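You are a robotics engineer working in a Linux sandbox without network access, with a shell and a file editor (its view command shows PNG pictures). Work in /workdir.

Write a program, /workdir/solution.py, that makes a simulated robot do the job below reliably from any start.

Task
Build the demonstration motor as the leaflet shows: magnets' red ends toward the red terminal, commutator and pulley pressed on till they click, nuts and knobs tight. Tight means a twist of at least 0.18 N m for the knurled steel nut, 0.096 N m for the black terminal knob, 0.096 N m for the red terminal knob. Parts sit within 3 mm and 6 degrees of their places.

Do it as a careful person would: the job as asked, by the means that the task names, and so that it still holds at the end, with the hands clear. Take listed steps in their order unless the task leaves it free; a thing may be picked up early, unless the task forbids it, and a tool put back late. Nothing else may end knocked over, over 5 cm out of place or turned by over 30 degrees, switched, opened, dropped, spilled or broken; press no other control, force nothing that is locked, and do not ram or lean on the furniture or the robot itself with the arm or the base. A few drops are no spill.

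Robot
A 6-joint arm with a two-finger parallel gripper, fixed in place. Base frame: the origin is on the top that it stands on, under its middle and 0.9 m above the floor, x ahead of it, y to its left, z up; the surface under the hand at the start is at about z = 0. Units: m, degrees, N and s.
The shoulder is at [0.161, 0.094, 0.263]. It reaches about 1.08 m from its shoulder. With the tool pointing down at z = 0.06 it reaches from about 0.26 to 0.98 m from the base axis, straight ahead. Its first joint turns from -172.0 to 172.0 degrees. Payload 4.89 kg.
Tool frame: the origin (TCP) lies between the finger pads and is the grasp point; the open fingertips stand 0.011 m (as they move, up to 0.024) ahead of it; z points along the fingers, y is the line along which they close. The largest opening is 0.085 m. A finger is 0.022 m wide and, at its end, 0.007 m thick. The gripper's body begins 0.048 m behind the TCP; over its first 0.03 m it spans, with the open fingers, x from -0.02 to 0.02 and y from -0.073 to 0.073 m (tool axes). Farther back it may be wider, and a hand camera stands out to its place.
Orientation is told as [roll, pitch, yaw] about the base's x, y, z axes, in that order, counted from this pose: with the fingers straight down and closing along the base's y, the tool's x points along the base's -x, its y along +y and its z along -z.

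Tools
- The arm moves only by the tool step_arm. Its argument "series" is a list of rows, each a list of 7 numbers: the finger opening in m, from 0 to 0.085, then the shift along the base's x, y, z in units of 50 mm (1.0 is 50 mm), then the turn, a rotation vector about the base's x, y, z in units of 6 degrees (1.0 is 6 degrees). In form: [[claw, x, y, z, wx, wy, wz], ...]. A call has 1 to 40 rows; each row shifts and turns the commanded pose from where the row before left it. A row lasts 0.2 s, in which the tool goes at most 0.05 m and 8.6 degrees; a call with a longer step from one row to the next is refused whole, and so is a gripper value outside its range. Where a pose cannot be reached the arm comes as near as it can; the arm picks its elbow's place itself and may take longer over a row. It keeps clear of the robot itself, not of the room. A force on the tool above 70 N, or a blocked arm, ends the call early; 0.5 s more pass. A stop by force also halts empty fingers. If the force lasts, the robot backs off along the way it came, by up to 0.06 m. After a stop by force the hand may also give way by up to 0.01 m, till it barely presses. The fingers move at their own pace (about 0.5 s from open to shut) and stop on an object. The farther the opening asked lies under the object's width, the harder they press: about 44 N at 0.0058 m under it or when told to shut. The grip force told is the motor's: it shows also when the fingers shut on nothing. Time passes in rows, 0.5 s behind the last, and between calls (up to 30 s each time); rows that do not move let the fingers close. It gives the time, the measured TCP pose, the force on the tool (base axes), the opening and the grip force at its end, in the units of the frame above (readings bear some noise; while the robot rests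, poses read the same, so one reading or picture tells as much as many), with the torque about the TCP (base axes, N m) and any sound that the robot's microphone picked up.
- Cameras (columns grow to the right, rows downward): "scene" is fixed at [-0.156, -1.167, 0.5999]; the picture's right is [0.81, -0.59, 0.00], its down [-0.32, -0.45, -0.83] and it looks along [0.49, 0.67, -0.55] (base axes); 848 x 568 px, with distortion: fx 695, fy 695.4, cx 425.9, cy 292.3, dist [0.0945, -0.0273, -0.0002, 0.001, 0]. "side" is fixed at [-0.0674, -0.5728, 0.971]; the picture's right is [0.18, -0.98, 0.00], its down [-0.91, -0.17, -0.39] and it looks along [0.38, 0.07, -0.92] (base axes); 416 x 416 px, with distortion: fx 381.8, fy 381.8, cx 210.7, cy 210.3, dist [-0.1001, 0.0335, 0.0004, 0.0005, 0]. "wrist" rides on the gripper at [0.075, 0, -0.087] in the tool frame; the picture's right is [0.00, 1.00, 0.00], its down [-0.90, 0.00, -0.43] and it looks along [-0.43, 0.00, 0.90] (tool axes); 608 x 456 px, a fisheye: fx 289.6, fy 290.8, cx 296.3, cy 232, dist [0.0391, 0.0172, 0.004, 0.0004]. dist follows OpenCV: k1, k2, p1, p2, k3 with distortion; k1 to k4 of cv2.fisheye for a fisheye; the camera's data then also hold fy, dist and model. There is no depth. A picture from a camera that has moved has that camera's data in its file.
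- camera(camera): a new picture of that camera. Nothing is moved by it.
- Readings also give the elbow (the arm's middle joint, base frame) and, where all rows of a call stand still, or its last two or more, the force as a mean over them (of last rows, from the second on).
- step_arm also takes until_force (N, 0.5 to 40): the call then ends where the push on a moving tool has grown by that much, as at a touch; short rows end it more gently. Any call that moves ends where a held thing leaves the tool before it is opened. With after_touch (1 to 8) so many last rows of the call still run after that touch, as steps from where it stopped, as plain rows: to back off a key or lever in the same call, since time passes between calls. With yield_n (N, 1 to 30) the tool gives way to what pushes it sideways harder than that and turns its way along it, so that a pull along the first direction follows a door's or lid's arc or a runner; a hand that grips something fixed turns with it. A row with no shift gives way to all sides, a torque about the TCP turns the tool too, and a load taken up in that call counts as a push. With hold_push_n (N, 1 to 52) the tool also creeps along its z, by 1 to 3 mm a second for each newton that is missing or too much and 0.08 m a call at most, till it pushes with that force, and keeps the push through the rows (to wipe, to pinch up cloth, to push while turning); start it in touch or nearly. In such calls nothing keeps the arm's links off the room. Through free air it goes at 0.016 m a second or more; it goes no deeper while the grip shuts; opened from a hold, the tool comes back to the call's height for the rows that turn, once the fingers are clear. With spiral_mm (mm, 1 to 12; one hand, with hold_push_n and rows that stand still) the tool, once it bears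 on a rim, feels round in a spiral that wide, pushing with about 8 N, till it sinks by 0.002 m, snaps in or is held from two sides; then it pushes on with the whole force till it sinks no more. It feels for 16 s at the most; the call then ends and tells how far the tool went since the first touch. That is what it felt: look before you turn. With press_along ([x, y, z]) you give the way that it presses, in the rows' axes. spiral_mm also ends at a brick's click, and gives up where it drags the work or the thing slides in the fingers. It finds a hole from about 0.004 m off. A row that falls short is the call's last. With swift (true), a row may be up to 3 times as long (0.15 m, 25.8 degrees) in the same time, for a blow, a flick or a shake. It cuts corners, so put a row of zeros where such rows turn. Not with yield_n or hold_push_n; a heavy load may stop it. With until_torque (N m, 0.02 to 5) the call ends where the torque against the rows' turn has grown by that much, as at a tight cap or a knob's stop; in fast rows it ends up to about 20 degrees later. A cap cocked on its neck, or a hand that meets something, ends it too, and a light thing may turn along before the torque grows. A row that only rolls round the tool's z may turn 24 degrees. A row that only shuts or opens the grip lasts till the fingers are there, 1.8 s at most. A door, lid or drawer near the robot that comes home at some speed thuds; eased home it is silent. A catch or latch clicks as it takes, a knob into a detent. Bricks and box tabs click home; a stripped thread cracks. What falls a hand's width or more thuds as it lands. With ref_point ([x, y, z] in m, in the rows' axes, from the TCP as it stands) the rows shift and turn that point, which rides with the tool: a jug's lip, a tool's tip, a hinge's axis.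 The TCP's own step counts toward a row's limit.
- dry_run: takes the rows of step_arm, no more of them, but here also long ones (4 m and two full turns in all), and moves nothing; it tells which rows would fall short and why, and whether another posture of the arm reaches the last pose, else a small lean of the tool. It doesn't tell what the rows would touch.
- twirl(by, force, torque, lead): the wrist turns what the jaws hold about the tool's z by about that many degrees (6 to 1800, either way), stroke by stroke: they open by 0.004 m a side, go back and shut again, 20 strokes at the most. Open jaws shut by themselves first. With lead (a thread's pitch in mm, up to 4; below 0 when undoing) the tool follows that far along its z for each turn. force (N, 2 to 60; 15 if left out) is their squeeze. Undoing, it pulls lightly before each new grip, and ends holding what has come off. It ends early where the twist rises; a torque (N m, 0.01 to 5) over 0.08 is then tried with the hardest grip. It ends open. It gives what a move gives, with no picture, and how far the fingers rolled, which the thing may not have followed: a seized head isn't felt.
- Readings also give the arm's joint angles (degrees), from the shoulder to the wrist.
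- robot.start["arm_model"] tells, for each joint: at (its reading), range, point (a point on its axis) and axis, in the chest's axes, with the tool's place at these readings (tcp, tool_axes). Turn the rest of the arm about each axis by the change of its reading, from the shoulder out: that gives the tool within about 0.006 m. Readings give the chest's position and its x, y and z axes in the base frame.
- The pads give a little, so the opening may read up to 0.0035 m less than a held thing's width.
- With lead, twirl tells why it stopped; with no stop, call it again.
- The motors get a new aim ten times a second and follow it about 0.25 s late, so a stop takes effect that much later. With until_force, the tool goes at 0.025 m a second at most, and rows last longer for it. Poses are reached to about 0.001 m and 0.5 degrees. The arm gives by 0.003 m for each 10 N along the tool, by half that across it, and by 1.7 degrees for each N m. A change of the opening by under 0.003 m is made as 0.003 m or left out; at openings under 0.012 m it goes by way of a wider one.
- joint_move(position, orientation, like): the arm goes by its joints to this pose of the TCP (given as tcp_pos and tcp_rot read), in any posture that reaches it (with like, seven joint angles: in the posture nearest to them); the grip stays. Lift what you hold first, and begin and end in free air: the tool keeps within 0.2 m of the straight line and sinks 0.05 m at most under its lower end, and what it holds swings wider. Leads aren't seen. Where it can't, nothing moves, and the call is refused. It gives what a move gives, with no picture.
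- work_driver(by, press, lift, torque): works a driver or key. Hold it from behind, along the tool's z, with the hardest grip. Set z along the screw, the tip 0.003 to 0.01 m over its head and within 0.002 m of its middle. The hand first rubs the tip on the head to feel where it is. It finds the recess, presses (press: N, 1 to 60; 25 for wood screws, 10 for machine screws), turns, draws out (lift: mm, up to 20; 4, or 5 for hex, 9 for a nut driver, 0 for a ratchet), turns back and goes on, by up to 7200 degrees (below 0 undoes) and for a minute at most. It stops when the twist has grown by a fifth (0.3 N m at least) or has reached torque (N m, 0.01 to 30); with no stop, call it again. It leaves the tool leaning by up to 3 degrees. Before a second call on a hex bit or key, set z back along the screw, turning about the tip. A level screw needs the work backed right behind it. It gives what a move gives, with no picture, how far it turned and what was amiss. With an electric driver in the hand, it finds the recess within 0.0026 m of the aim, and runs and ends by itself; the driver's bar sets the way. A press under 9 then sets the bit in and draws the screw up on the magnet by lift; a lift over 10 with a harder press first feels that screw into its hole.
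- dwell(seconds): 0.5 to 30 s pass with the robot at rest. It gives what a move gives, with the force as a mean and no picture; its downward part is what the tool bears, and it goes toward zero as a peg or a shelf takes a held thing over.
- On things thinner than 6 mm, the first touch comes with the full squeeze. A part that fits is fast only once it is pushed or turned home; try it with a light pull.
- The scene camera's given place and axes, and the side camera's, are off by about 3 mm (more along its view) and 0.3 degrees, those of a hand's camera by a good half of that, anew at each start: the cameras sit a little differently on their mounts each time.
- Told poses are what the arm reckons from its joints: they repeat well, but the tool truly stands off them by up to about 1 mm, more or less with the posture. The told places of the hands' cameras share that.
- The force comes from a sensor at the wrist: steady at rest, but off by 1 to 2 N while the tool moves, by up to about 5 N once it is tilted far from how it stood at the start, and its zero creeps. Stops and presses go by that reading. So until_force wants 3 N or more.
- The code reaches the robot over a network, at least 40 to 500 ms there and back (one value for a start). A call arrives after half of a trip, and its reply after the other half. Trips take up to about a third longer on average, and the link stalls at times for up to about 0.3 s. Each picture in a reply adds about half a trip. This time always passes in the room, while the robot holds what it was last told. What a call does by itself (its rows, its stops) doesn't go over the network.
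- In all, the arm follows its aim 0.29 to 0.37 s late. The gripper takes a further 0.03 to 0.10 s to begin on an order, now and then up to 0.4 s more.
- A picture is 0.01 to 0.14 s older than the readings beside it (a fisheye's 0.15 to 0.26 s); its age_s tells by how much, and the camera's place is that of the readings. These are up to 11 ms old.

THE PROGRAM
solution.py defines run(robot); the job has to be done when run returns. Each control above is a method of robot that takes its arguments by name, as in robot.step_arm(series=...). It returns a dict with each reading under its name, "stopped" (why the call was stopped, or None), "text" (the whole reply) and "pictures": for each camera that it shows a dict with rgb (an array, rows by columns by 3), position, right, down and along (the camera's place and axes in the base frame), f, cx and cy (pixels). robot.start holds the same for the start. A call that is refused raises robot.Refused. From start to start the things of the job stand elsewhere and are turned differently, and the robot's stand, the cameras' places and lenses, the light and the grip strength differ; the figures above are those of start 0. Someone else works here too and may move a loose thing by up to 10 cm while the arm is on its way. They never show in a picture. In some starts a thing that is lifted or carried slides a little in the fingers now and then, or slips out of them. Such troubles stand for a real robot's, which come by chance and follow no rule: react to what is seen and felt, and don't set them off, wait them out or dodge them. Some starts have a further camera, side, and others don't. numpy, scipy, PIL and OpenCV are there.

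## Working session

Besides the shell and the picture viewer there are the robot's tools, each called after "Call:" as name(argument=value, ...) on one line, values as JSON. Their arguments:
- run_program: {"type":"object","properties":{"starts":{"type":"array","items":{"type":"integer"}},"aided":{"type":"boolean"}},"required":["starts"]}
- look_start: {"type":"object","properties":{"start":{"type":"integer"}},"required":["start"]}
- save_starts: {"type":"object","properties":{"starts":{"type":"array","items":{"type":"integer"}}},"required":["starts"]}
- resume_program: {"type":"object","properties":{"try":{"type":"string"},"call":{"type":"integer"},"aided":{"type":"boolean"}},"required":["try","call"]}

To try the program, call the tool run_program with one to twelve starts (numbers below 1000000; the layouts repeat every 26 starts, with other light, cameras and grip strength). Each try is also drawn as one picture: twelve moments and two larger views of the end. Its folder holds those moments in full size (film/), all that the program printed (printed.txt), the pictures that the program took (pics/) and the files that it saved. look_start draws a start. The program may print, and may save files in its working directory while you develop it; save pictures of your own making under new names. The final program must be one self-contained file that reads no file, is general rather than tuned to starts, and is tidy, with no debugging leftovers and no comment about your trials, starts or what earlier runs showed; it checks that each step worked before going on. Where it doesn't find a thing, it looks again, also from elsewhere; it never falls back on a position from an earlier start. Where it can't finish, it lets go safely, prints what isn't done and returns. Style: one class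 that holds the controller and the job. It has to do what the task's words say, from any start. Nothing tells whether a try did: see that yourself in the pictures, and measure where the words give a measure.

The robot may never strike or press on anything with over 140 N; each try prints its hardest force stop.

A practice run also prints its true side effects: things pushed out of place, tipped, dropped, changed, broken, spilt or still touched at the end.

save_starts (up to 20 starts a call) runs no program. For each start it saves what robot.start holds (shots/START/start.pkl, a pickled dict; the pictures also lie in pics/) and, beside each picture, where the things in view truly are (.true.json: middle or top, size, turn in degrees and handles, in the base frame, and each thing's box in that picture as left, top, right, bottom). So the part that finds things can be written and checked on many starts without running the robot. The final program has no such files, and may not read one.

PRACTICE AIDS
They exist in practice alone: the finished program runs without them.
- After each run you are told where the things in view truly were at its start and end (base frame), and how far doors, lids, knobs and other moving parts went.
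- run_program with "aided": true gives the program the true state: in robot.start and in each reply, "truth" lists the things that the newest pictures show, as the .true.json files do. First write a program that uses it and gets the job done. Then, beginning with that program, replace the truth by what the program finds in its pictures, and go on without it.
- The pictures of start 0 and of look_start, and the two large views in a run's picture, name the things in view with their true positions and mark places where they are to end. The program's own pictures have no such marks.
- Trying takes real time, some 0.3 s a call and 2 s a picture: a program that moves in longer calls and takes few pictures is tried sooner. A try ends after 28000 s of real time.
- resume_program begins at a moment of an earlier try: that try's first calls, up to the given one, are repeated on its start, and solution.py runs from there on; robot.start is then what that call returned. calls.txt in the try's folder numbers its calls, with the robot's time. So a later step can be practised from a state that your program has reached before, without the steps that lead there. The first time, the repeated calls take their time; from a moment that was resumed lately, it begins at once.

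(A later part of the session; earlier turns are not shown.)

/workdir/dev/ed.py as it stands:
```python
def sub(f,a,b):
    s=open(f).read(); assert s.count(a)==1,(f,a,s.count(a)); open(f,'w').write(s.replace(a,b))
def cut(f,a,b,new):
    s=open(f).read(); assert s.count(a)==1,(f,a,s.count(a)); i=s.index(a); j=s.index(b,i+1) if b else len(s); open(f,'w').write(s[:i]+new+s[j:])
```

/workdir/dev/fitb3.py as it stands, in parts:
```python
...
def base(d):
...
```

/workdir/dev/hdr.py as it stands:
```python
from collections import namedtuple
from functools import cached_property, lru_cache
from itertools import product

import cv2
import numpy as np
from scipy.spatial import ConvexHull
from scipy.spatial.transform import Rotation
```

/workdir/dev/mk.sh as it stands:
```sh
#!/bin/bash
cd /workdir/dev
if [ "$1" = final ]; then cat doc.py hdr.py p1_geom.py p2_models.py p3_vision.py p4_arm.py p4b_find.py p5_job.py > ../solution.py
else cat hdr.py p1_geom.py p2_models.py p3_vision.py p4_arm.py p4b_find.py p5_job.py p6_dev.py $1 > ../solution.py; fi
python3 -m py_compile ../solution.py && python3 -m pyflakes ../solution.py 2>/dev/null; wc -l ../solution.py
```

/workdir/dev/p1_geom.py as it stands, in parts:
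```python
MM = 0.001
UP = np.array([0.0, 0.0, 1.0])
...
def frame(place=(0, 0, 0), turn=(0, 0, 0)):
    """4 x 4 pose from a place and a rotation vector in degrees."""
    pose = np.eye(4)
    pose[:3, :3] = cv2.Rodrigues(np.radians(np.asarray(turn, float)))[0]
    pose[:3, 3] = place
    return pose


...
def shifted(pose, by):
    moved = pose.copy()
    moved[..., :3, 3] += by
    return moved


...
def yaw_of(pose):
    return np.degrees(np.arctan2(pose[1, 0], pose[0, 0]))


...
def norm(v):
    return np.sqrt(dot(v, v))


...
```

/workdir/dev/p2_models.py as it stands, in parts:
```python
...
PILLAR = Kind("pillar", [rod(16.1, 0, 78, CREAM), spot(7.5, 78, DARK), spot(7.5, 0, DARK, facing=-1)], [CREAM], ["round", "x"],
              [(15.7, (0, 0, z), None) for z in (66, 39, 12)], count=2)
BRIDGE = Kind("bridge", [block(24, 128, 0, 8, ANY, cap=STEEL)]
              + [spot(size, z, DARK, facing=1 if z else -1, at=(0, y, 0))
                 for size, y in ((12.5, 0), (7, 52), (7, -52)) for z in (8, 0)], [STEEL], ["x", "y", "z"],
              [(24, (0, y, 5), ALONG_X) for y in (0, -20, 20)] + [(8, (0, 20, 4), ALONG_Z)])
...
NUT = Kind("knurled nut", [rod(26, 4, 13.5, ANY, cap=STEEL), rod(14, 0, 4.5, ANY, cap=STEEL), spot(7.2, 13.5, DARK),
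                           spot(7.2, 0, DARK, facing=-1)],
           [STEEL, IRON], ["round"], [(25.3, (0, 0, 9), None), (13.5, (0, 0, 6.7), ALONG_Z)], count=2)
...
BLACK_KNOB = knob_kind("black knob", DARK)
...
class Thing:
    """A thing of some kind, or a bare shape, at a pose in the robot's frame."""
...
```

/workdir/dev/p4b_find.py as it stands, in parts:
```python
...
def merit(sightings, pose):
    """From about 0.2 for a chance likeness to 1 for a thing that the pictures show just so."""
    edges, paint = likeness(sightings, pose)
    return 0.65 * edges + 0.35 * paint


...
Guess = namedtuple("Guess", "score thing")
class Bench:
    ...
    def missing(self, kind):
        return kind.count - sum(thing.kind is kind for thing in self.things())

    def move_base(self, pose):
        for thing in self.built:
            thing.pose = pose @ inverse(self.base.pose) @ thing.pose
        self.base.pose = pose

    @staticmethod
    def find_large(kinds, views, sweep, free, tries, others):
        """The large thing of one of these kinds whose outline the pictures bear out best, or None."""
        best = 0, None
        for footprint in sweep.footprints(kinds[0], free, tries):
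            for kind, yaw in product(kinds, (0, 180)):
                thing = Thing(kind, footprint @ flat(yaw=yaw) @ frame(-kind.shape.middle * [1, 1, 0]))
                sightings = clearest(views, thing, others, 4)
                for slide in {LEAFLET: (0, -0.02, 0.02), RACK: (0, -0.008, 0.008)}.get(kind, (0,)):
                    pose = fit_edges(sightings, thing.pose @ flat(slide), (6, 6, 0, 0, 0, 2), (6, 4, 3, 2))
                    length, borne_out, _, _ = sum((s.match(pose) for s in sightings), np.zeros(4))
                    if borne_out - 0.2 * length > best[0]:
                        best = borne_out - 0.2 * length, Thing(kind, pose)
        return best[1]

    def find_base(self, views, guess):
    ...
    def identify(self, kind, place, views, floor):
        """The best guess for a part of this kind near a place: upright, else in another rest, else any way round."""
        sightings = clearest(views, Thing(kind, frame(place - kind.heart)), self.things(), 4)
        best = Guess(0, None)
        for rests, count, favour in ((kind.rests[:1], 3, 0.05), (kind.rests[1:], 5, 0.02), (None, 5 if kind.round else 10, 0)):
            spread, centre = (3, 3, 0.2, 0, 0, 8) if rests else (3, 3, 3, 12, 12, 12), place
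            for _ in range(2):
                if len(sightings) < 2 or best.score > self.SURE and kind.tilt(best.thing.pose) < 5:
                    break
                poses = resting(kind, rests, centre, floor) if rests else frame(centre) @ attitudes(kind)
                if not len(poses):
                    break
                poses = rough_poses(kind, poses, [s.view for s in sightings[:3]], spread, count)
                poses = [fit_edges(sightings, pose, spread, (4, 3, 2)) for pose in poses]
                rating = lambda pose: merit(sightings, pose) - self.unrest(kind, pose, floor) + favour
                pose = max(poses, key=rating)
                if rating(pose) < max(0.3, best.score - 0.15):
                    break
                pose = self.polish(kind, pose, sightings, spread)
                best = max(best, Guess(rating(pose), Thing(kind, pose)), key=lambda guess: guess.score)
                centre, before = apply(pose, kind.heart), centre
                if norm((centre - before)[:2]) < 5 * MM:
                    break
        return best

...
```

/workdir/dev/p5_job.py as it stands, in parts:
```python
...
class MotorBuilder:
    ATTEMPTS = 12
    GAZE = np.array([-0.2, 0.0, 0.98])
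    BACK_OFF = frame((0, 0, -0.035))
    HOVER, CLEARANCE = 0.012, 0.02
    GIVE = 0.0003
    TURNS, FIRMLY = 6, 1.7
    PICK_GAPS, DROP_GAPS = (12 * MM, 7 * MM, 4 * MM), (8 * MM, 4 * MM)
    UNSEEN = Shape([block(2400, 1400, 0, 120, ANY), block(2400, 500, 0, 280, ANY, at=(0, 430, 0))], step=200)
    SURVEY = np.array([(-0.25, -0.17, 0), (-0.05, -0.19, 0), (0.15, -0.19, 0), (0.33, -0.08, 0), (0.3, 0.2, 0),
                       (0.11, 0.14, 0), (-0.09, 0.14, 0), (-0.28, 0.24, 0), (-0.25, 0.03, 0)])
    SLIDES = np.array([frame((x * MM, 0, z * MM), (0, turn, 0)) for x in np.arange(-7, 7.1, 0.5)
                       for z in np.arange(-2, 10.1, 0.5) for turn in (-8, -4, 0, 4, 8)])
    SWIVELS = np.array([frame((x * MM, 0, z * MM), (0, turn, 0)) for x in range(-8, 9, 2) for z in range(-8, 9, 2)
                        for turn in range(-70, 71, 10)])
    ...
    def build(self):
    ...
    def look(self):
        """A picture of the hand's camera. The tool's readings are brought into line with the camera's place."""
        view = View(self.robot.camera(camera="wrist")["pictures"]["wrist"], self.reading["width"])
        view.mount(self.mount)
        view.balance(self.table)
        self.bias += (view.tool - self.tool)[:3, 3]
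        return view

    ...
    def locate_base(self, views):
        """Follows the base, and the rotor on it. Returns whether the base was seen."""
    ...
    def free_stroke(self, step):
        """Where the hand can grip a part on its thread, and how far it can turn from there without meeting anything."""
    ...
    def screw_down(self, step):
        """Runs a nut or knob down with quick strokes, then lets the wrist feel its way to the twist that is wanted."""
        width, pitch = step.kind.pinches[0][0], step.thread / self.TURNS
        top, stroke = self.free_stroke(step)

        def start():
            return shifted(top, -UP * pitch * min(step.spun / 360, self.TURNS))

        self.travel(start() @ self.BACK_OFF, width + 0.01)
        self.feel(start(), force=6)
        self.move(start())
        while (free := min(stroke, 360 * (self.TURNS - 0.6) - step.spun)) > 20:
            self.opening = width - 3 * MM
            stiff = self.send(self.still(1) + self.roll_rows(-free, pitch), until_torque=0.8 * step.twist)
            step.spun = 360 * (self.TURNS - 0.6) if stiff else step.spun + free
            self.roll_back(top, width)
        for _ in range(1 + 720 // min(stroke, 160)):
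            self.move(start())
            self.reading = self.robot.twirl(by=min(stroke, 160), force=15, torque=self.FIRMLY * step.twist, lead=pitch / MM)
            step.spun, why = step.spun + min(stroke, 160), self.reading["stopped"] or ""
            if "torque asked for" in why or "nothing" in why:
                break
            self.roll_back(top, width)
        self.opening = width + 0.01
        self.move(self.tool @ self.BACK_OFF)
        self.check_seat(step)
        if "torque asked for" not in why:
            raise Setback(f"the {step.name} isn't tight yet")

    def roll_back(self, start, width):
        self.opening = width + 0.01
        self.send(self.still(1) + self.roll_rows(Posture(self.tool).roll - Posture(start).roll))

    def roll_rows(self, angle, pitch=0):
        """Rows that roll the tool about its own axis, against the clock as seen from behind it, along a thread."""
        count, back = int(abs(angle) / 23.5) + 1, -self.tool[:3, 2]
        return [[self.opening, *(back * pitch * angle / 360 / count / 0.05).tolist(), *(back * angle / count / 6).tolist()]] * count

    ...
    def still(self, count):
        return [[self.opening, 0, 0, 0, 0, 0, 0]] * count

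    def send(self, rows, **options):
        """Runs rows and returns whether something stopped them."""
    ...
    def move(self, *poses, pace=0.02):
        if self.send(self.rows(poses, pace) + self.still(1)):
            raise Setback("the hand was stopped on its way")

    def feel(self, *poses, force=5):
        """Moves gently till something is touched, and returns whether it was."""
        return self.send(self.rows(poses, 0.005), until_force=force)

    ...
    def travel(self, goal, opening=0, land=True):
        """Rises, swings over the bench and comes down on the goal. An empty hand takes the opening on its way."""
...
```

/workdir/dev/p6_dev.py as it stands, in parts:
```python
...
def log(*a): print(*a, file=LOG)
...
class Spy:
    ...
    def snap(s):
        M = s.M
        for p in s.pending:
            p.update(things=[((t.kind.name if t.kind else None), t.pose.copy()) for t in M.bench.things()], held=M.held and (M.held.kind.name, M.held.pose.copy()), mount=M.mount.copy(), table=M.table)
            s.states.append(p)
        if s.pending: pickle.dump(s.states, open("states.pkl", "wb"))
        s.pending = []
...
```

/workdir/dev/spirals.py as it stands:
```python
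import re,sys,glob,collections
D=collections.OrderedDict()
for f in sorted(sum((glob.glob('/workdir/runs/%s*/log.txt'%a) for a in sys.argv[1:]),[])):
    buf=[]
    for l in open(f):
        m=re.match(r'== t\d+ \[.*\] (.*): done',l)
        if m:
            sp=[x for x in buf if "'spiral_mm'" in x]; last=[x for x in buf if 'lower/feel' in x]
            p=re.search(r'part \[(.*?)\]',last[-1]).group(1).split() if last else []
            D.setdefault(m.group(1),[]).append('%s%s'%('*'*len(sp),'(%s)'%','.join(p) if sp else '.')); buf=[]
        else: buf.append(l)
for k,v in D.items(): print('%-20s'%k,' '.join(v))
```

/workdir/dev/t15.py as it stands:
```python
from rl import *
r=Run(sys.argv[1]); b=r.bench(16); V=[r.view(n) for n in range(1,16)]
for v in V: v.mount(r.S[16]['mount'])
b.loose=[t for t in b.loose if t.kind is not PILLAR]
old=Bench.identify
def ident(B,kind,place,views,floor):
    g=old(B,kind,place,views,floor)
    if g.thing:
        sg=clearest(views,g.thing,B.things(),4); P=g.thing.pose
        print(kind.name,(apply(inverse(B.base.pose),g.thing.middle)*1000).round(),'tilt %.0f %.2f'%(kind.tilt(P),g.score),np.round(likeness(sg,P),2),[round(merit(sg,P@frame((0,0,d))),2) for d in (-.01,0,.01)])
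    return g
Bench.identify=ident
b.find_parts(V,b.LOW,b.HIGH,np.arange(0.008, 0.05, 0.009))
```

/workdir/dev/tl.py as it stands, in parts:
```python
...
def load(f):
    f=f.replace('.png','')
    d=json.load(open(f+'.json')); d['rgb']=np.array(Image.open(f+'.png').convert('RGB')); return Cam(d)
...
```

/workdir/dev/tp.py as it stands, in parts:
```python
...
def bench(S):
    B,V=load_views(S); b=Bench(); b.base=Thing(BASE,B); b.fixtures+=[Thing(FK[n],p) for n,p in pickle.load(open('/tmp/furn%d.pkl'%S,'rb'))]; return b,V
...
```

```bash
cd /workdir/dev; python3 - <<'E'
from ed import *
sub('p4b_find.py','''                best = max(best, Guess(rating(pose), Thing(kind, pose)), key=lambda guess: guess.score)
''','''                best = max(best, Guess(rating(pose) - self.vagueness(pose, sightings), Thing(kind, pose)), key=lambda g: g.score)
''')
sub('p4b_find.py','''    @staticmethod
    def unrest(''','''    @staticmethod
    def vagueness(pose, sightings):
        """A fine for a pose that fits hardly better than those beside it, as chance likenesses along a strip do."""
        beside = [pose @ frame(side * 0.01 * axis) for axis in np.eye(3) for side in (1, -1) if abs(pose[2, :3] @ axis) < 0.7]
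        return 2 * np.clip(max(merit(sightings, other) for other in beside) - merit(sightings, pose) + 0.07, 0, 0.08)

    @staticmethod
    def unrest(''')
E
python3 t15.py 028_start6 | cut -c1-60; cat tall.py; (timeout 560 python3 tall.py 28 31 33 35 39 > /tmp/a1.txt &  timeout 560 python3 tall.py 41 45 46 48 49 50 > /tmp/a2.txt; wait); cat /tmp/a1.txt /tmp/a2.txt | cut -c1-400
```

```text
pillar [167. 144.  48.] tilt 0 0.65 [0.71 0.38] [np.float64(
pillar [233. 147.  49.] tilt 0 0.63 [0.69 0.38] [np.float64(
pillar [-128.   19.    7.] tilt 90 0.29 [0.41 0.46] [np.floa
pillar [-128.  -28.    7.] tilt 90 0.29 [0.44 0.39] [np.floa
pillar [-129.   55.    7.] tilt 90 0.35 [0.43 0.55] [np.floa
pillar [187. 186.   8.] tilt 90 0.45 [0.41 0.87] [np.float64
bearing cup [-188.   29.   37.] tilt 90 0.46 [0.15 0.72] [np
bearing cup [ -75. -114.   10.] tilt 0 0.61 [0.86 0.02] [np.
bearing cup [-404.  130.   34.] tilt 80 0.52 [0.48 0.67] [np
from tp import *
G=[]; old=Bench.identify
def ident(s,*a):
    g=old(s,*a); G.append(g); return g
Bench.identify=ident
F=pickle.load(open('furn.pkl','rb'))
for S in map(int,sys.argv[1:]):
    B,V=load_views(S); b=Bench(); b.base=Thing(BASE,B); t0=time.time(); b.find_fixtures(V); G.clear()
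    pickle.dump([(t.kind.name,t.pose) for t in b.fixtures[1:]],open('/tmp/furn%d.pkl'%S,'wb'))
    print(S,[(t.kind.name[:6],*((inverse(B)@t.pose)[:2,3]*1000).round().tolist(),round(float(yaw_of(inverse(B)@t.pose)),1)) for t in b.fixtures[1:]])
    b.find_parts(V,b.LOW,b.HIGH,np.arange(0.008, 0.05, 0.009)); T=truth(S); line='   %.0fs '%(time.time()-t0); sc={id(g.thing):g.score for g in G}
    for t in b.loose:
        m=min(T,key=lambda o:norm(o.middle-t.middle)); d=norm(m.middle-t.middle); line+='%s %.2f'%(t.kind.name[-4:],sc[id(t)])
        ok=m.kind is t.kind and d<.003 and abs(uptilt(t)-min(m.tilt,180-m.tilt))<6 and (m.tilt>3 or t.kind.angle_between(t.pose,m.pose)<6)
        if t.kind in (PULLEY,RED_KNOB) and d>.02: line+=' t%.0f'%uptilt(t)
        elif not ok: line+=' BAD(%s d%.0f t%.0f/%.0f a%.0f)'%(m.kind.name[-4:],d*1000,uptilt(t),m.tilt,t.kind.angle_between(t.pose,m.pose))
        line+=', '
    rej=[g for g in G if g.thing and g.thing not in b.loose and g.score>.4 and not b.overlaps(g.thing)]
    print(line,'MISSING' if len(b.loose)<18 else '',[k.name for k in PARTS if b.missing(k)],'rej',[(g.thing.kind.name[-4:],round(float(g.score),2)) for g in rej],flush=True)
    pickle.dump([(t.kind.name,t.pose) for t in b.loose],open('/tmp/loose%d.pkl'%S,'wb'))
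28 [('tray', -212.0, 35.0, 0.0), ('tray w', 221.0, 22.0, -1.3), ('rack', -378.0, 30.0, -179.9), ('leafle', 2.0, 208.0, 0.1), ('leafle', -616.0, 209.0, -0.2)]
41 [('tray', -226.0, 30.0, 4.5), ('tray w', 231.0, -3.0, 0.7), ('rack', -378.0, 30.0, 179.9), ('leafle', 28.0, 203.0, 0.8), ('leafle', -616.0, 209.0, -0.5)]Traceback (most recent call last):
  File "/workdir/dev/tall.py", line 18, in <module>
    rej=[g for g in G if g.thing and g.thing not in b.loose and g.score>.4 and not b.overlaps(g.thing)]
                                                                                   ^^^^^^^^^^
AttributeError: 'Bench' object has no attribute 'overlaps'
Traceback (most recent call last):
  File "/workdir/dev/tall.py", line 18, in <module>
    rej=[g for g in G if g.thing and g.thing not in b.loose and g.score>.4 and not b.overlaps(g.thing)]
                                                                                   ^^^^^^^^^^
AttributeError: 'Bench' object has no attribute 'overlaps'
```

```bash
cd /workdir/dev; sed -i 's/not b.overlaps(g.thing)/not overlaps(g.thing,b.loose)/' tall.py; (timeout 570 python3 tall.py 28 31 33 35 39 > /tmp/a1.txt &  timeout 570 python3 tall.py 41 45 46 48 49 50 > /tmp/a2.txt; wait); cat /tmp/a1.txt /tmp/a2.txt | grep -v "tray" | cut -c1-420; python3 - <<'E'
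import json,glob
f=glob.glob('/workdir/shots/2/pics/*scene*.true.json')[0]; d=json.load(open(f)); print(str(d)[:700])
E
```

```text
   39s idge 0.90, gnet 0.86, gnet 0.84, otor 0.75, lder 0.71, lder 0.71, llar 0.62, llar 0.61, shoe 0.79, lley 0.74 t0,  nut 0.75,  nut 0.72, ator 0.62, knob 0.83 t0, knob 0.76, bush 0.80,  cup 0.74,  MISSING ['pole shoe'] rej []
   32s idge 0.87, gnet 0.89, gnet 0.88, otor 0.71, lder 0.74, lder 0.74, llar 0.65, llar 0.64, shoe 0.86, shoe 0.78, lley 0.82 t0,  nut 0.87,  nut 0.86, ator 0.74, knob 0.80 t0, knob 0.78, bush 0.79,  cup 0.80,   [] rej []
   33s idge 0.92, gnet 0.93, gnet 0.92, otor 0.81, lder 0.83, lder 0.80, llar 0.75, llar 0.73, shoe 0.83, shoe 0.80, lley 0.77 t0,  nut 0.87,  nut 0.86, ator 0.73, knob 0.90 t0, knob 0.83, bush 0.86,  cup 0.82,   [] rej []
   24s idge 0.94, gnet 0.91, gnet 0.89, otor 0.78, lder 0.83, lder 0.83, llar 0.75, llar 0.74, shoe 0.92, shoe 0.80, lley 0.69 t49,  nut 0.90,  nut 0.84, ator 0.68, knob 0.91 t0, knob 0.86, bush 0.86,  cup 0.86,   [] rej []
   32s idge 0.92, gnet 0.91, gnet 0.89, otor 0.76, lder 0.80, lder 0.80, llar 0.72, llar 0.69, shoe 0.88, shoe 0.85, lley 0.71 t49,  nut 0.87,  nut 0.86, ator 0.61, knob 0.86 t0, knob 0.76, bush 0.84,  cup 0.85,   [] rej []
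   35s idge 0.77 BAD(idge d7 t0/0 a1), gnet 0.90, gnet 0.88, otor 0.84, lder 0.82, lder 0.81, llar 0.72, llar 0.71, shoe 0.85, shoe 0.84, lley 0.75 t0,  nut 0.83, ator 0.71, knob 0.89 t0, knob 0.84,  cup 0.77,  MISSING ['knurled nut', 'flanged bush'] rej []
   33s idge 0.92, gnet 0.92, gnet 0.90, otor 0.77, lder 0.83, lder 0.82, llar 0.73, llar 0.73, shoe 0.81, shoe 0.77, lley 0.64 t52,  nut 0.83,  nut 0.82, ator 0.68, knob 0.88 t0, knob 0.80, bush 0.84,  cup 0.86,   [] rej []
   35s idge 0.83, gnet 0.89, gnet 0.88, otor 0.72, lder 0.79, lder 0.78, llar 0.72, llar 0.68, shoe 0.89, shoe 0.72, lley 0.84 t0,  nut 0.83,  nut 0.83, ator 0.65, knob 0.87 t0, knob 0.80, bush 0.80,  cup 0.76,   [] rej []
   40s idge 0.85, gnet 0.83, gnet 0.81, otor 0.69, lder 0.74, lder 0.72, llar 0.66, llar 0.64, shoe 0.79, shoe 0.78, lley 0.78 t0,  nut 0.78,  nut 0.75, ator 0.67, knob 0.77 t0, knob 0.77, bush 0.71,  cup 0.74,   [] rej []
   30s idge 0.88, gnet 0.91, gnet 0.88, otor 0.80, lder 0.83, lder 0.77, llar 0.76, llar 0.72, shoe 0.86, shoe 0.86, lley 0.68 t55,  nut 0.89,  nut 0.86, ator 0.76, knob 0.87 t0, knob 0.82, bush 0.74,  cup 0.85,   [] rej []
   20s idge 0.88, gnet 0.93, gnet 0.87, otor 0.76, lder 0.83, lder 0.80, llar 0.71, llar 0.71, shoe 0.88, shoe 0.82, lley 0.82 t0,  nut 0.88,  nut 0.85, ator 0.70, knob 0.87 t0, knob 0.80, bush 0.85,  cup 0.83,   [] rej []
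{'time_s': 0.0, 'things': [{'name': 'bearing cup', 'centre': [0.375, 0.481, 0.01], 'size': [0.018, 0.018, 0.02], 'yaw': -171.0, 'tilt': 0, 'foot_top_z': [0.0, 0.02], 'box': [369, 380, 382, 399]}, {'name': 'wound rotor', 'centre': [0.051, 0.461, 0.068], 'size': [0.04, 0.04, 0.118], 'yaw': -20.0, 'tilt': 0, 'foot_top_z': [0.009, 0.127], 'box': [390, 200, 414, 259]}, {'name': 'pole shoe', 'centre': [-0.129, 0.589, 0.023], 'size': [0.016, 0.036, 0.046], 'yaw': -171.0, 'tilt': 0, 'foot_top_z': [0.0, 0.046], 'box': [474, 193, 487, 217]}, {'name': 'bar magnet', 'centre': [0.288, 0.393, 0.008], 'size': [0.055, 0.022, 0.016], 'yaw': -179.0, 'tilt': 0, 'foot_top_z': [0.0, 0.016], 'box': [319, 327, 342
```

```bash
cd /workdir/dev; cat > x4.py <<'E'
def tr(M, step):
    M.look(); r = M.robot.r.camera(camera="wrist"); T = r["truth"]; T = T["things"] if isinstance(T, dict) else T
    p = step.part.middle; t = min(T, key=lambda t: norm(np.array(t["centre"]) - p))
    return "%s yaw %s z %s" % (t["name"][-4:], t["yaw"], t["centre"][2])
def screw(self, step):
    width, pitch = step.kind.pinches[0][0], step.thread / self.TURNS
    top, stroke = self.free_stroke(step)
    start = lambda: shifted(top, -UP * pitch * min(step.spun / 360, self.TURNS))
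    self.travel(start() @ self.BACK_OFF, width + 0.01); self.feel(start(), force=6); self.move(start())
    print(step.name, "stroke", stroke, tr(self, step))
    while (free := min(stroke, 360 * (self.TURNS - 0.6) - step.spun)) > 20:
        self.opening = width - 3 * MM
        stiff = self.send(self.still(1) + self.roll_rows(-free, pitch), until_torque=0.8 * step.twist)
        step.spun = 360 * (self.TURNS - 0.6) if stiff else step.spun + free
        self.roll_back(top, width)
    print(" spun", stiff, tr(self, step))
    for f in ([1.7, 1.7, 2.3, 3, 4] if "second" in step.name else [1, 1.3, 1.7, 2.3, 3, 4]):
        for _ in range(6):
            self.move(start())
            self.reading = self.robot.twirl(by=min(stroke, 160), force=15, torque=f * step.twist, lead=pitch / MM)
            step.spun, why = step.spun + min(stroke, 160), self.reading["stopped"] or ""
            txt = [l for l in self.reading["text"].split("\n") if "roll" in l or "heard" in l]
            self.roll_back(top, width)
            print("  x%.1f" % f, why[:90], str(txt)[:120], tr(self, step))
            if why: break
    self.opening = width + 0.01
    self.move(self.tool @ self.BACK_OFF); b = yaw_of(self.bench.base.pose); self.locate_base([self.look()]); print(" base turned %.1f" % (yaw_of(self.bench.base.pose) - b))
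MotorBuilder.screw_down = screw
def run(robot):
    spy = Spy(robot); M = spy.M = MotorBuilder(spy)
    M.steps = [s for s in M.steps if s.kind in (PILLAR, BRIDGE, NUT, BLACK_KNOB)]
    for s in M.steps:
        if s.kind is BRIDGE: s.on_shaft = False; s.rim = 0.0235
    try: M.build()
    except Exception: log(traceback.format_exc()); print(traceback.format_exc()[-900:])
    spy.snap()
E
./mk.sh x4.py
```

```text
2151 ../solution.py
```

Call:
run_program(starts=[2,3], aided=true)

```text
start 2: the program ran to its end; ended at 1348 s after 514 calls; force stops 0; side effects: none; picture: runs/029_start2/film.png
truly, at the start (base frame, m): bearing cup middle [0.375, 0.481, 0.01], turned -171.0 degrees; wound rotor middle [0.051, 0.461, 0.068], turned -20.0 degrees; pole shoe middle [-0.129, 0.589, 0.023], turned -171.0 degrees; bar magnet middle [0.288, 0.393, 0.008], turned -179.0 degrees; brush holder middle [0.327, 0.774, 0.043], turned -136.0 degrees; bridge pillar middle [0.28, 0.803, 0.048], turned 44.0 degrees; pole shoe middle [0.097, 0.628, 0.023], turned -21.0 degrees; bar magnet middle [0.157, 0.662, 0.008], turned 89.0 degrees; brush holder middle [0.364, 0.735, 0.043], turned -136.0 degrees; bridge pillar middle [0.327, 0.849, 0.048], turned 44.0 degrees; bearing bridge middle [0.411, 0.769, 0.022], turned 44.0 degrees; flanged bush middle [0.393, 0.709, 0.018], turned 112.0 degrees; copper commutator middle [0.096, 0.56, 0.008], turned 118.0 degrees; knurled steel nut middle [0.402, 0.904, 0.007], turned 80.0 degrees; black terminal knob middle [0.384, 0.571, 0.009], turned -155.0 degrees; knurled steel nut middle [0.547, 0.598, 0.007], turned 130.0 degrees
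truly, at the end (base frame, m): bearing cup middle [0.375, 0.481, 0.01], turned -171.0 degrees; wound rotor middle [0.051, 0.461, 0.068], turned -20.0 degrees; pole shoe middle [-0.129, 0.589, 0.023], turned -171.0 degrees; bar magnet middle [0.288, 0.393, 0.008], turned -179.0 degrees; brush holder middle [0.327, 0.774, 0.043], turned -136.0 degrees; bridge pillar middle [0.204, 0.606, 0.059], turned 40.0 degrees; pole shoe middle [0.097, 0.628, 0.023], turned -21.0 degrees; bar magnet middle [0.157, 0.662, 0.008], turned 89.0 degrees; brush holder middle [0.364, 0.735, 0.043], turned -136.0 degrees; bridge pillar middle [0.277, 0.532, 0.059], turned 32.0 degrees; bearing bridge middle [0.241, 0.569, 0.101], turned 45.0 degrees; flanged bush middle [0.393, 0.709, 0.018], turned 112.0 degrees; copper commutator middle [0.096, 0.56, 0.008], turned 118.0 degrees; knurled steel nut middle [0.278, 0.532, 0.112], turned 19.0 degrees; black terminal knob middle [0.207, 0.468, 0.037], turned -170.0 degrees; knurled steel nut middle [0.205, 0.606, 0.112], turned 109.0 degrees
.6
second nut stroke 335  nut yaw 59.0 z 0.118
 spun False  nut yaw -82.0 z 0.112
  x1.7  ['fingers rolled: 160.0']  nut yaw 117.0 z 0.112
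  x1.7 the twist at the wrist rose to the torque asked for ['fingers rolled: 139.0']  nut yaw 32.0 z 0.112
  x1.7 the twist at the wrist rose to the torque asked for ['fingers rolled: 9.0']  nut yaw 32.0 z 0.112
  x2.3  ['fingers rolled: 160.0']  nut yaw 30.0 z 0.112
  x2.3  ['fingers rolled: 160.0']  nut yaw 29.0 z 0.112
  x2.3  ['fingers rolled: 160.0']  nut yaw 28.0 z 0.112
  x2.3  ['fingers rolled: 160.0']  nut yaw 27.0 z 0.112
  x2.3  ['fingers rolled: 160.0']  nut yaw 26.0 z 0.112
  x2.3  ['fingers rolled: 160.0']  nut yaw 25.0 z 0.112
  x3.0  ['fingers rolled: 160.0']  nut yaw 25.0 z 0.112
  x3.0  ['fingers rolled: 160.0']  nut yaw 24.0 z 0.112
  x3.0  ['fingers rolled: 160.0']  nut yaw 24.0 z 0.112
  x3.0  ['fingers rolled: 160.0']  nut yaw 23.0 z 0.112
  x3.0  ['fingers rolled: 160.0']  nut yaw 23.0 z 0.112
  x3.0  ['fingers rolled: 160.0']  nut yaw 22.0 z 0.112
  x4.0  ['fingers rolled: 160.0']  nut yaw 21.0 z 0.112
  x4.0  ['fingers rolled: 160.0']  nut yaw 21.0 z 0.112
  x4.0  ['fingers rolled: 160.0']  nut yaw 21.0 z 0.112
  x4.0  ['fingers rolled: 160.0']  nut yaw 20.0 z 0.112
  x4.0  ['fingers rolled: 160.0']  nut yaw 20.0 z 0.112
  x4.0  ['fingers rolled: 160.0']  nut yaw 19.0 z 0.112
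 base turned -0.6
black knob stroke 105 knob yaw -169.0 z 0.043
 spun False knob yaw 47.0 z 0.037
  x1.0  ['fingers rolled: 105.0'] knob yaw -58.0 z 0.037
  x1.0 the twist at the wrist rose to the torque asked for ['fingers rolled: 61.0'] knob yaw -165.0 z 0.037
  x1.3 the twist at the wrist rose to the torque asked for ['fingers rolled: 1.0'] knob yaw -170.0 z 0.037
  x1.7 the twist at the wrist rose to the torque asked for ['fingers rolled: 0.0'] knob yaw -170.0 z 0.037
  x2.3 the twist at the wrist rose to the torque asked for ['fingers rolled: 29.0'] knob yaw -168.0 z 0.037
  x3.0  ['fingers rolled: 105.0'] knob yaw -170.0 z 0.037
  x3.0 the twist at the wrist rose to the torque asked for ['fingers rolled: 56.0'] knob yaw -170.0 z 0.037
  x4.0  ['fingers rolled: 105.0'] knob yaw -170.0 z 0.037
  x4.0  ['fingers rolled: 105.0'] knob yaw -170.0 z 0.037
  x4.0  ['fingers rolled: 105.0'] knob yaw -170.0 z 0.037
  x4.0  ['fingers rolled: 105.0'] knob yaw -170.0 z 0.037
  x4.0  ['fingers rolled: 105.0'] knob yaw -170.0 z 0.037
  x4.0  ['fingers rolled: 105.0'] knob yaw -170.0 z 0.037
 base turned -0.1
1348 the motor is built

start 3: the program ran to its end; ended at 1264 s after 478 calls; force stops 0; side effects: none; picture: runs/029_start3/film.png
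truly, at the start (base frame, m): bearing cup middle [0.486, 0.074, 0.019], turned -23.0 degrees; wound rotor middle [0.393, -0.123, 0.068], turned 174.0 degrees; pole shoe middle [0.492, -0.028, 0.032], turned 31.0 degrees; bar magnet middle [0.219, -0.121, 0.008], turned -36.0 degrees; brush holder middle [0.776, -0.24, 0.043], turned 135.0 degrees; bridge pillar middle [0.803, -0.192, 0.048], turned -45.0 degrees; pole shoe middle [0.498, -0.293, 0.023], turned 139.0 degrees; bar magnet middle [0.417, -0.285, 0.008], turned -177.0 degrees; brush holder middle [0.738, -0.278, 0.043], turned 135.0 degrees; bridge pillar middle [0.85, -0.239, 0.048], turned -45.0 degrees; bearing bridge middle [0.772, -0.324, 0.022], turned -45.0 degrees; flanged bush middle [0.675, -0.053, 0.009], turned -170.0 degrees; copper commutator middle [0.596, 0.021, 0.008], turned 76.0 degrees; knurled steel nut middle [0.6, -0.458, 0.007], turned -106.0 degrees; black terminal knob middle [0.513, -0.341, 0.009], turned 130.0 degrees; knurled steel nut middle [0.459, -0.351, 0.007], turned -112.0 degrees
truly, at the end (base frame, m): bearing cup middle [0.486, 0.074, 0.019], turned -23.0 degrees; wound rotor middle [0.393, -0.123, 0.068], turned 174.0 degrees; pole shoe middle [0.492, -0.028, 0.032], turned 31.0 degrees; bar magnet middle [0.219, -0.121, 0.008], turned -36.0 degrees; brush holder middle [0.776, -0.24, 0.043], turned 135.0 degrees; bridge pillar middle [0.606, -0.134, 0.059], turned -51.0 degrees; pole shoe middle [0.498, -0.293, 0.023], turned 139.0 degrees; bar magnet middle [0.417, -0.285, 0.008], turned -177.0 degrees; brush holder middle [0.737, -0.278, 0.043], turned 135.0 degrees; bridge pillar middle [0.531, -0.207, 0.059], turned -60.0 degrees; bearing bridge middle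 [0.568, -0.171, 0.101], turned -46.0 degrees; flanged bush middle [0.675, -0.053, 0.009], turned -170.0 degrees; copper commutator middle [0.596, 0.021, 0.008], turned 76.0 degrees; knurled steel nut middle [0.606, -0.134, 0.112], turned -130.0 degrees; black terminal knob middle [0.467, -0.135, 0.037], turned 54.0 degrees; knurled steel nut middle [0.531, -0.207, 0.112], turned -120.0 degrees
rs rolled: 160.0']  nut yaw -129.0 z 0.112
  x4.0  ['fingers rolled: 160.0']  nut yaw -129.0 z 0.112
 base turned 0.5
second nut stroke 335  nut yaw -71.0 z 0.118
 spun False  nut yaw -176.0 z 0.113
  x1.7  ['fingers rolled: 160.0']  nut yaw 24.0 z 0.112
  x1.7 the twist at the wrist rose to the torque asked for ['fingers rolled: 133.0']  nut yaw -107.0 z 0.112
  x1.7 the twist at the wrist rose to the torque asked for ['fingers rolled: 20.0']  nut yaw -107.0 z 0.112
  x2.3  ['fingers rolled: 160.0']  nut yaw -109.0 z 0.112
  x2.3  ['fingers rolled: 160.0']  nut yaw -111.0 z 0.112
  x2.3 the twist at the wrist rose to the torque asked for ['fingers rolled: 34.0']  nut yaw -111.0 z 0.112
  x3.0  ['fingers rolled: 160.0']  nut yaw -112.0 z 0.112
  x3.0  ['fingers rolled: 160.0']  nut yaw -113.0 z 0.112
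  x3.0  ['fingers rolled: 160.0']  nut yaw -114.0 z 0.112
  x3.0  ['fingers rolled: 160.0']  nut yaw -114.0 z 0.112
  x3.0  ['fingers rolled: 160.0']  nut yaw -115.0 z 0.112
  x3.0  ['fingers rolled: 160.0']  nut yaw -116.0 z 0.112
  x4.0  ['fingers rolled: 160.0']  nut yaw -116.0 z 0.112
  x4.0  ['fingers rolled: 160.0']  nut yaw -117.0 z 0.112
  x4.0  ['fingers rolled: 160.0']  nut yaw -118.0 z 0.112
  x4.0  ['fingers rolled: 160.0']  nut yaw -118.0 z 0.112
  x4.0  ['fingers rolled: 160.0']  nut yaw -119.0 z 0.112
  x4.0  ['fingers rolled: 160.0']  nut yaw -120.0 z 0.112
 base turned -0.8
black knob stroke 80 knob yaw 54.0 z 0.043
 spun False knob yaw -89.0 z 0.037
  x1.0  ['fingers rolled: 80.0'] knob yaw -169.0 z 0.037
  x1.0  ['fingers rolled: 80.0'] knob yaw 111.0 z 0.037
  x1.0 the twist at the wrist rose to the torque asked for ['fingers rolled: 39.0'] knob yaw 64.0 z 0.037
  x1.3 the twist at the wrist rose to the torque asked for ['fingers rolled: 1.0'] knob yaw 60.0 z 0.037
  x1.7 the twist at the wrist rose to the torque asked for ['fingers rolled: 1.0'] knob yaw 58.0 z 0.037
  x2.3 the twist at the wrist rose to the torque asked for ['fingers rolled: 1.0'] knob yaw 55.0 z 0.037
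  x3.0 the twist at the wrist rose to the torque asked for ['fingers rolled: 9.0'] knob yaw 56.0 z 0.037
  x4.0  ['fingers rolled: 80.0'] knob yaw 54.0 z 0.037
  x4.0  ['fingers rolled: 80.0'] knob yaw 54.0 z 0.037
  x4.0  ['fingers rolled: 80.0'] knob yaw 54.0 z 0.037
  x4.0  ['fingers rolled: 80.0'] knob yaw 54.0 z 0.037
  x4.0  ['fingers rolled: 80.0'] knob yaw 54.0 z 0.037
  x4.0  ['fingers rolled: 80.0'] knob yaw 54.0 z 0.037
 base turned -0.2
1264 not done: first nut
```

```bash
cd /workdir/dev; python3 - <<'E'
from ed import *
cut('p5_job.py','''        for _ in range(1 + 720 // min(stroke, 160)):''','''        self.opening = width + 0.01
        self.move(self.tool @ self.BACK_OFF)
        self.check_seat''','''        for _ in range(1 + 720 // min(stroke, 160)):
            why = twirl(min(stroke, 160), np.interp(step.spun / 360 - self.TURNS, (0.7, 2), self.FIRMLY))
            if "torque asked for" in why:
                twirl(min(stroke, 60), self.NIP)
            if "torque asked for" in why or "nothing" in why:
                break
''')
sub('p5_job.py','''            return shifted(top, -UP * pitch * min(step.spun / 360, self.TURNS))

''','''            return shifted(top, -UP * pitch * min(step.spun / 360, self.TURNS))

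        def twirl(angle, share):
            self.move(start())
            self.reading = self.robot.twirl(by=angle, force=15, torque=float(share * step.twist), lead=pitch / MM)
            step.spun, stopped = step.spun + angle, self.reading["stopped"] or ""
            self.roll_back(top, width)
            return stopped

''')
sub('p5_job.py','''        self.opening = width + 0.01
        self.move(self.tool @ self.BACK_OFF)
        self.check_seat''','''        self.move(self.tool @ self.BACK_OFF)
        self.check_seat''')
sub('p5_job.py','TURNS, FIRMLY = 6, 1.7','TURNS, FIRMLY, NIP = 6, (1.7, 1.25), 2.3')
sub('p5_job.py','''        """Runs a nut or knob down with quick strokes, then lets the wrist feel its way to the twist that is wanted."""''','''        """Runs a nut or knob down with quick strokes, then lets the wrist feel its way to well over the twist that is
        needed. Less is asked where the pads keep slipping. A last nip takes up what the first stop left."""''')
E
./mk.sh; grep -n "==" ../runs/028_start0/log.txt | cut -c1-120 | head -40; python3 spirals.py 028
```

```text
2121 ../solution.py
68:== t113 [175 s real, cpu 41] taking the bearing cup: the fingers didn't close on it as they should
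121:== t180 [278 s real, cpu 56] bearing cup: done
147:== t213 [331 s real, cpu 62] first pole shoe: done
172:== t242 [377 s real, cpu 64] second pole shoe: done
198:== t273 [429 s real, cpu 68] first magnet: done
210:== t291 [452 s real, cpu 69] as the bar magnet is held, the hand has no room at its place
259:== t356 [551 s real, cpu 73] second magnet: done
286:== t396 [614 s real, cpu 85] rotor: done
305:== t425 [652 s real, cpu 89] the commutator slipped out of the fingers
352:== t488 [754 s real, cpu 98] commutator: done
380:== t524 [811 s real, cpu 102] first brush holder: done
407:== t559 [868 s real, cpu 104] second brush holder: done
430:== t599 [935 s real, cpu 116] first pillar: done
451:== t632 [991 s real, cpu 123] second pillar: done
486:== t680 [1072 s real, cpu 129] bridge: done
537:== t756 [1192 s real, cpu 139] flanged bush: done
587:== t886 [1453 s real, cpu 146] first nut: done
636:== t1014 [1704 s real, cpu 150] second nut: done
672:== t1066 [1779 s real, cpu 164] moving the pulley to where it can be taken better
731:== t1155 [1923 s real, cpu 173] pulley: done
817:== t1340 [2319 s real, cpu 179] red knob: done
887:== t1492 [2634 s real, cpu 184] black knob: done
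916:== t1513 [2660 s real, cpu 188] the motor is built
bearing cup          . . . .
first pole shoe      . . . .
second pole shoe     . . . *(-30.1,-2.2,21.2)
first magnet         . . **(74.3,-0.3,39.8) .
second magnet        *(-75.,0.,39.1) . **(-77.4,-0.,40.3) .
rotor                . . . .
commutator           . . . .
first brush holder   . . . *(32.2,39.4,19.1)
second brush holder  . . . .
first pillar         . . . .
second pillar        . *(-0.5,-52.9,20.6) *(0.,-52.,20.4)
bridge               *(0.3,0.9,97.7) . .
flanged bush         . *(-0.6,-1.,97.6) *(1.9,-1.2,96.8)
first nut            . . .
second nut           . . .
pulley               . . .
red knob             *(95.2,-47.9,34.3) *(95.5,-47.7,37.4) .
black knob           . *(-97.5,-47.5,34.) .
```

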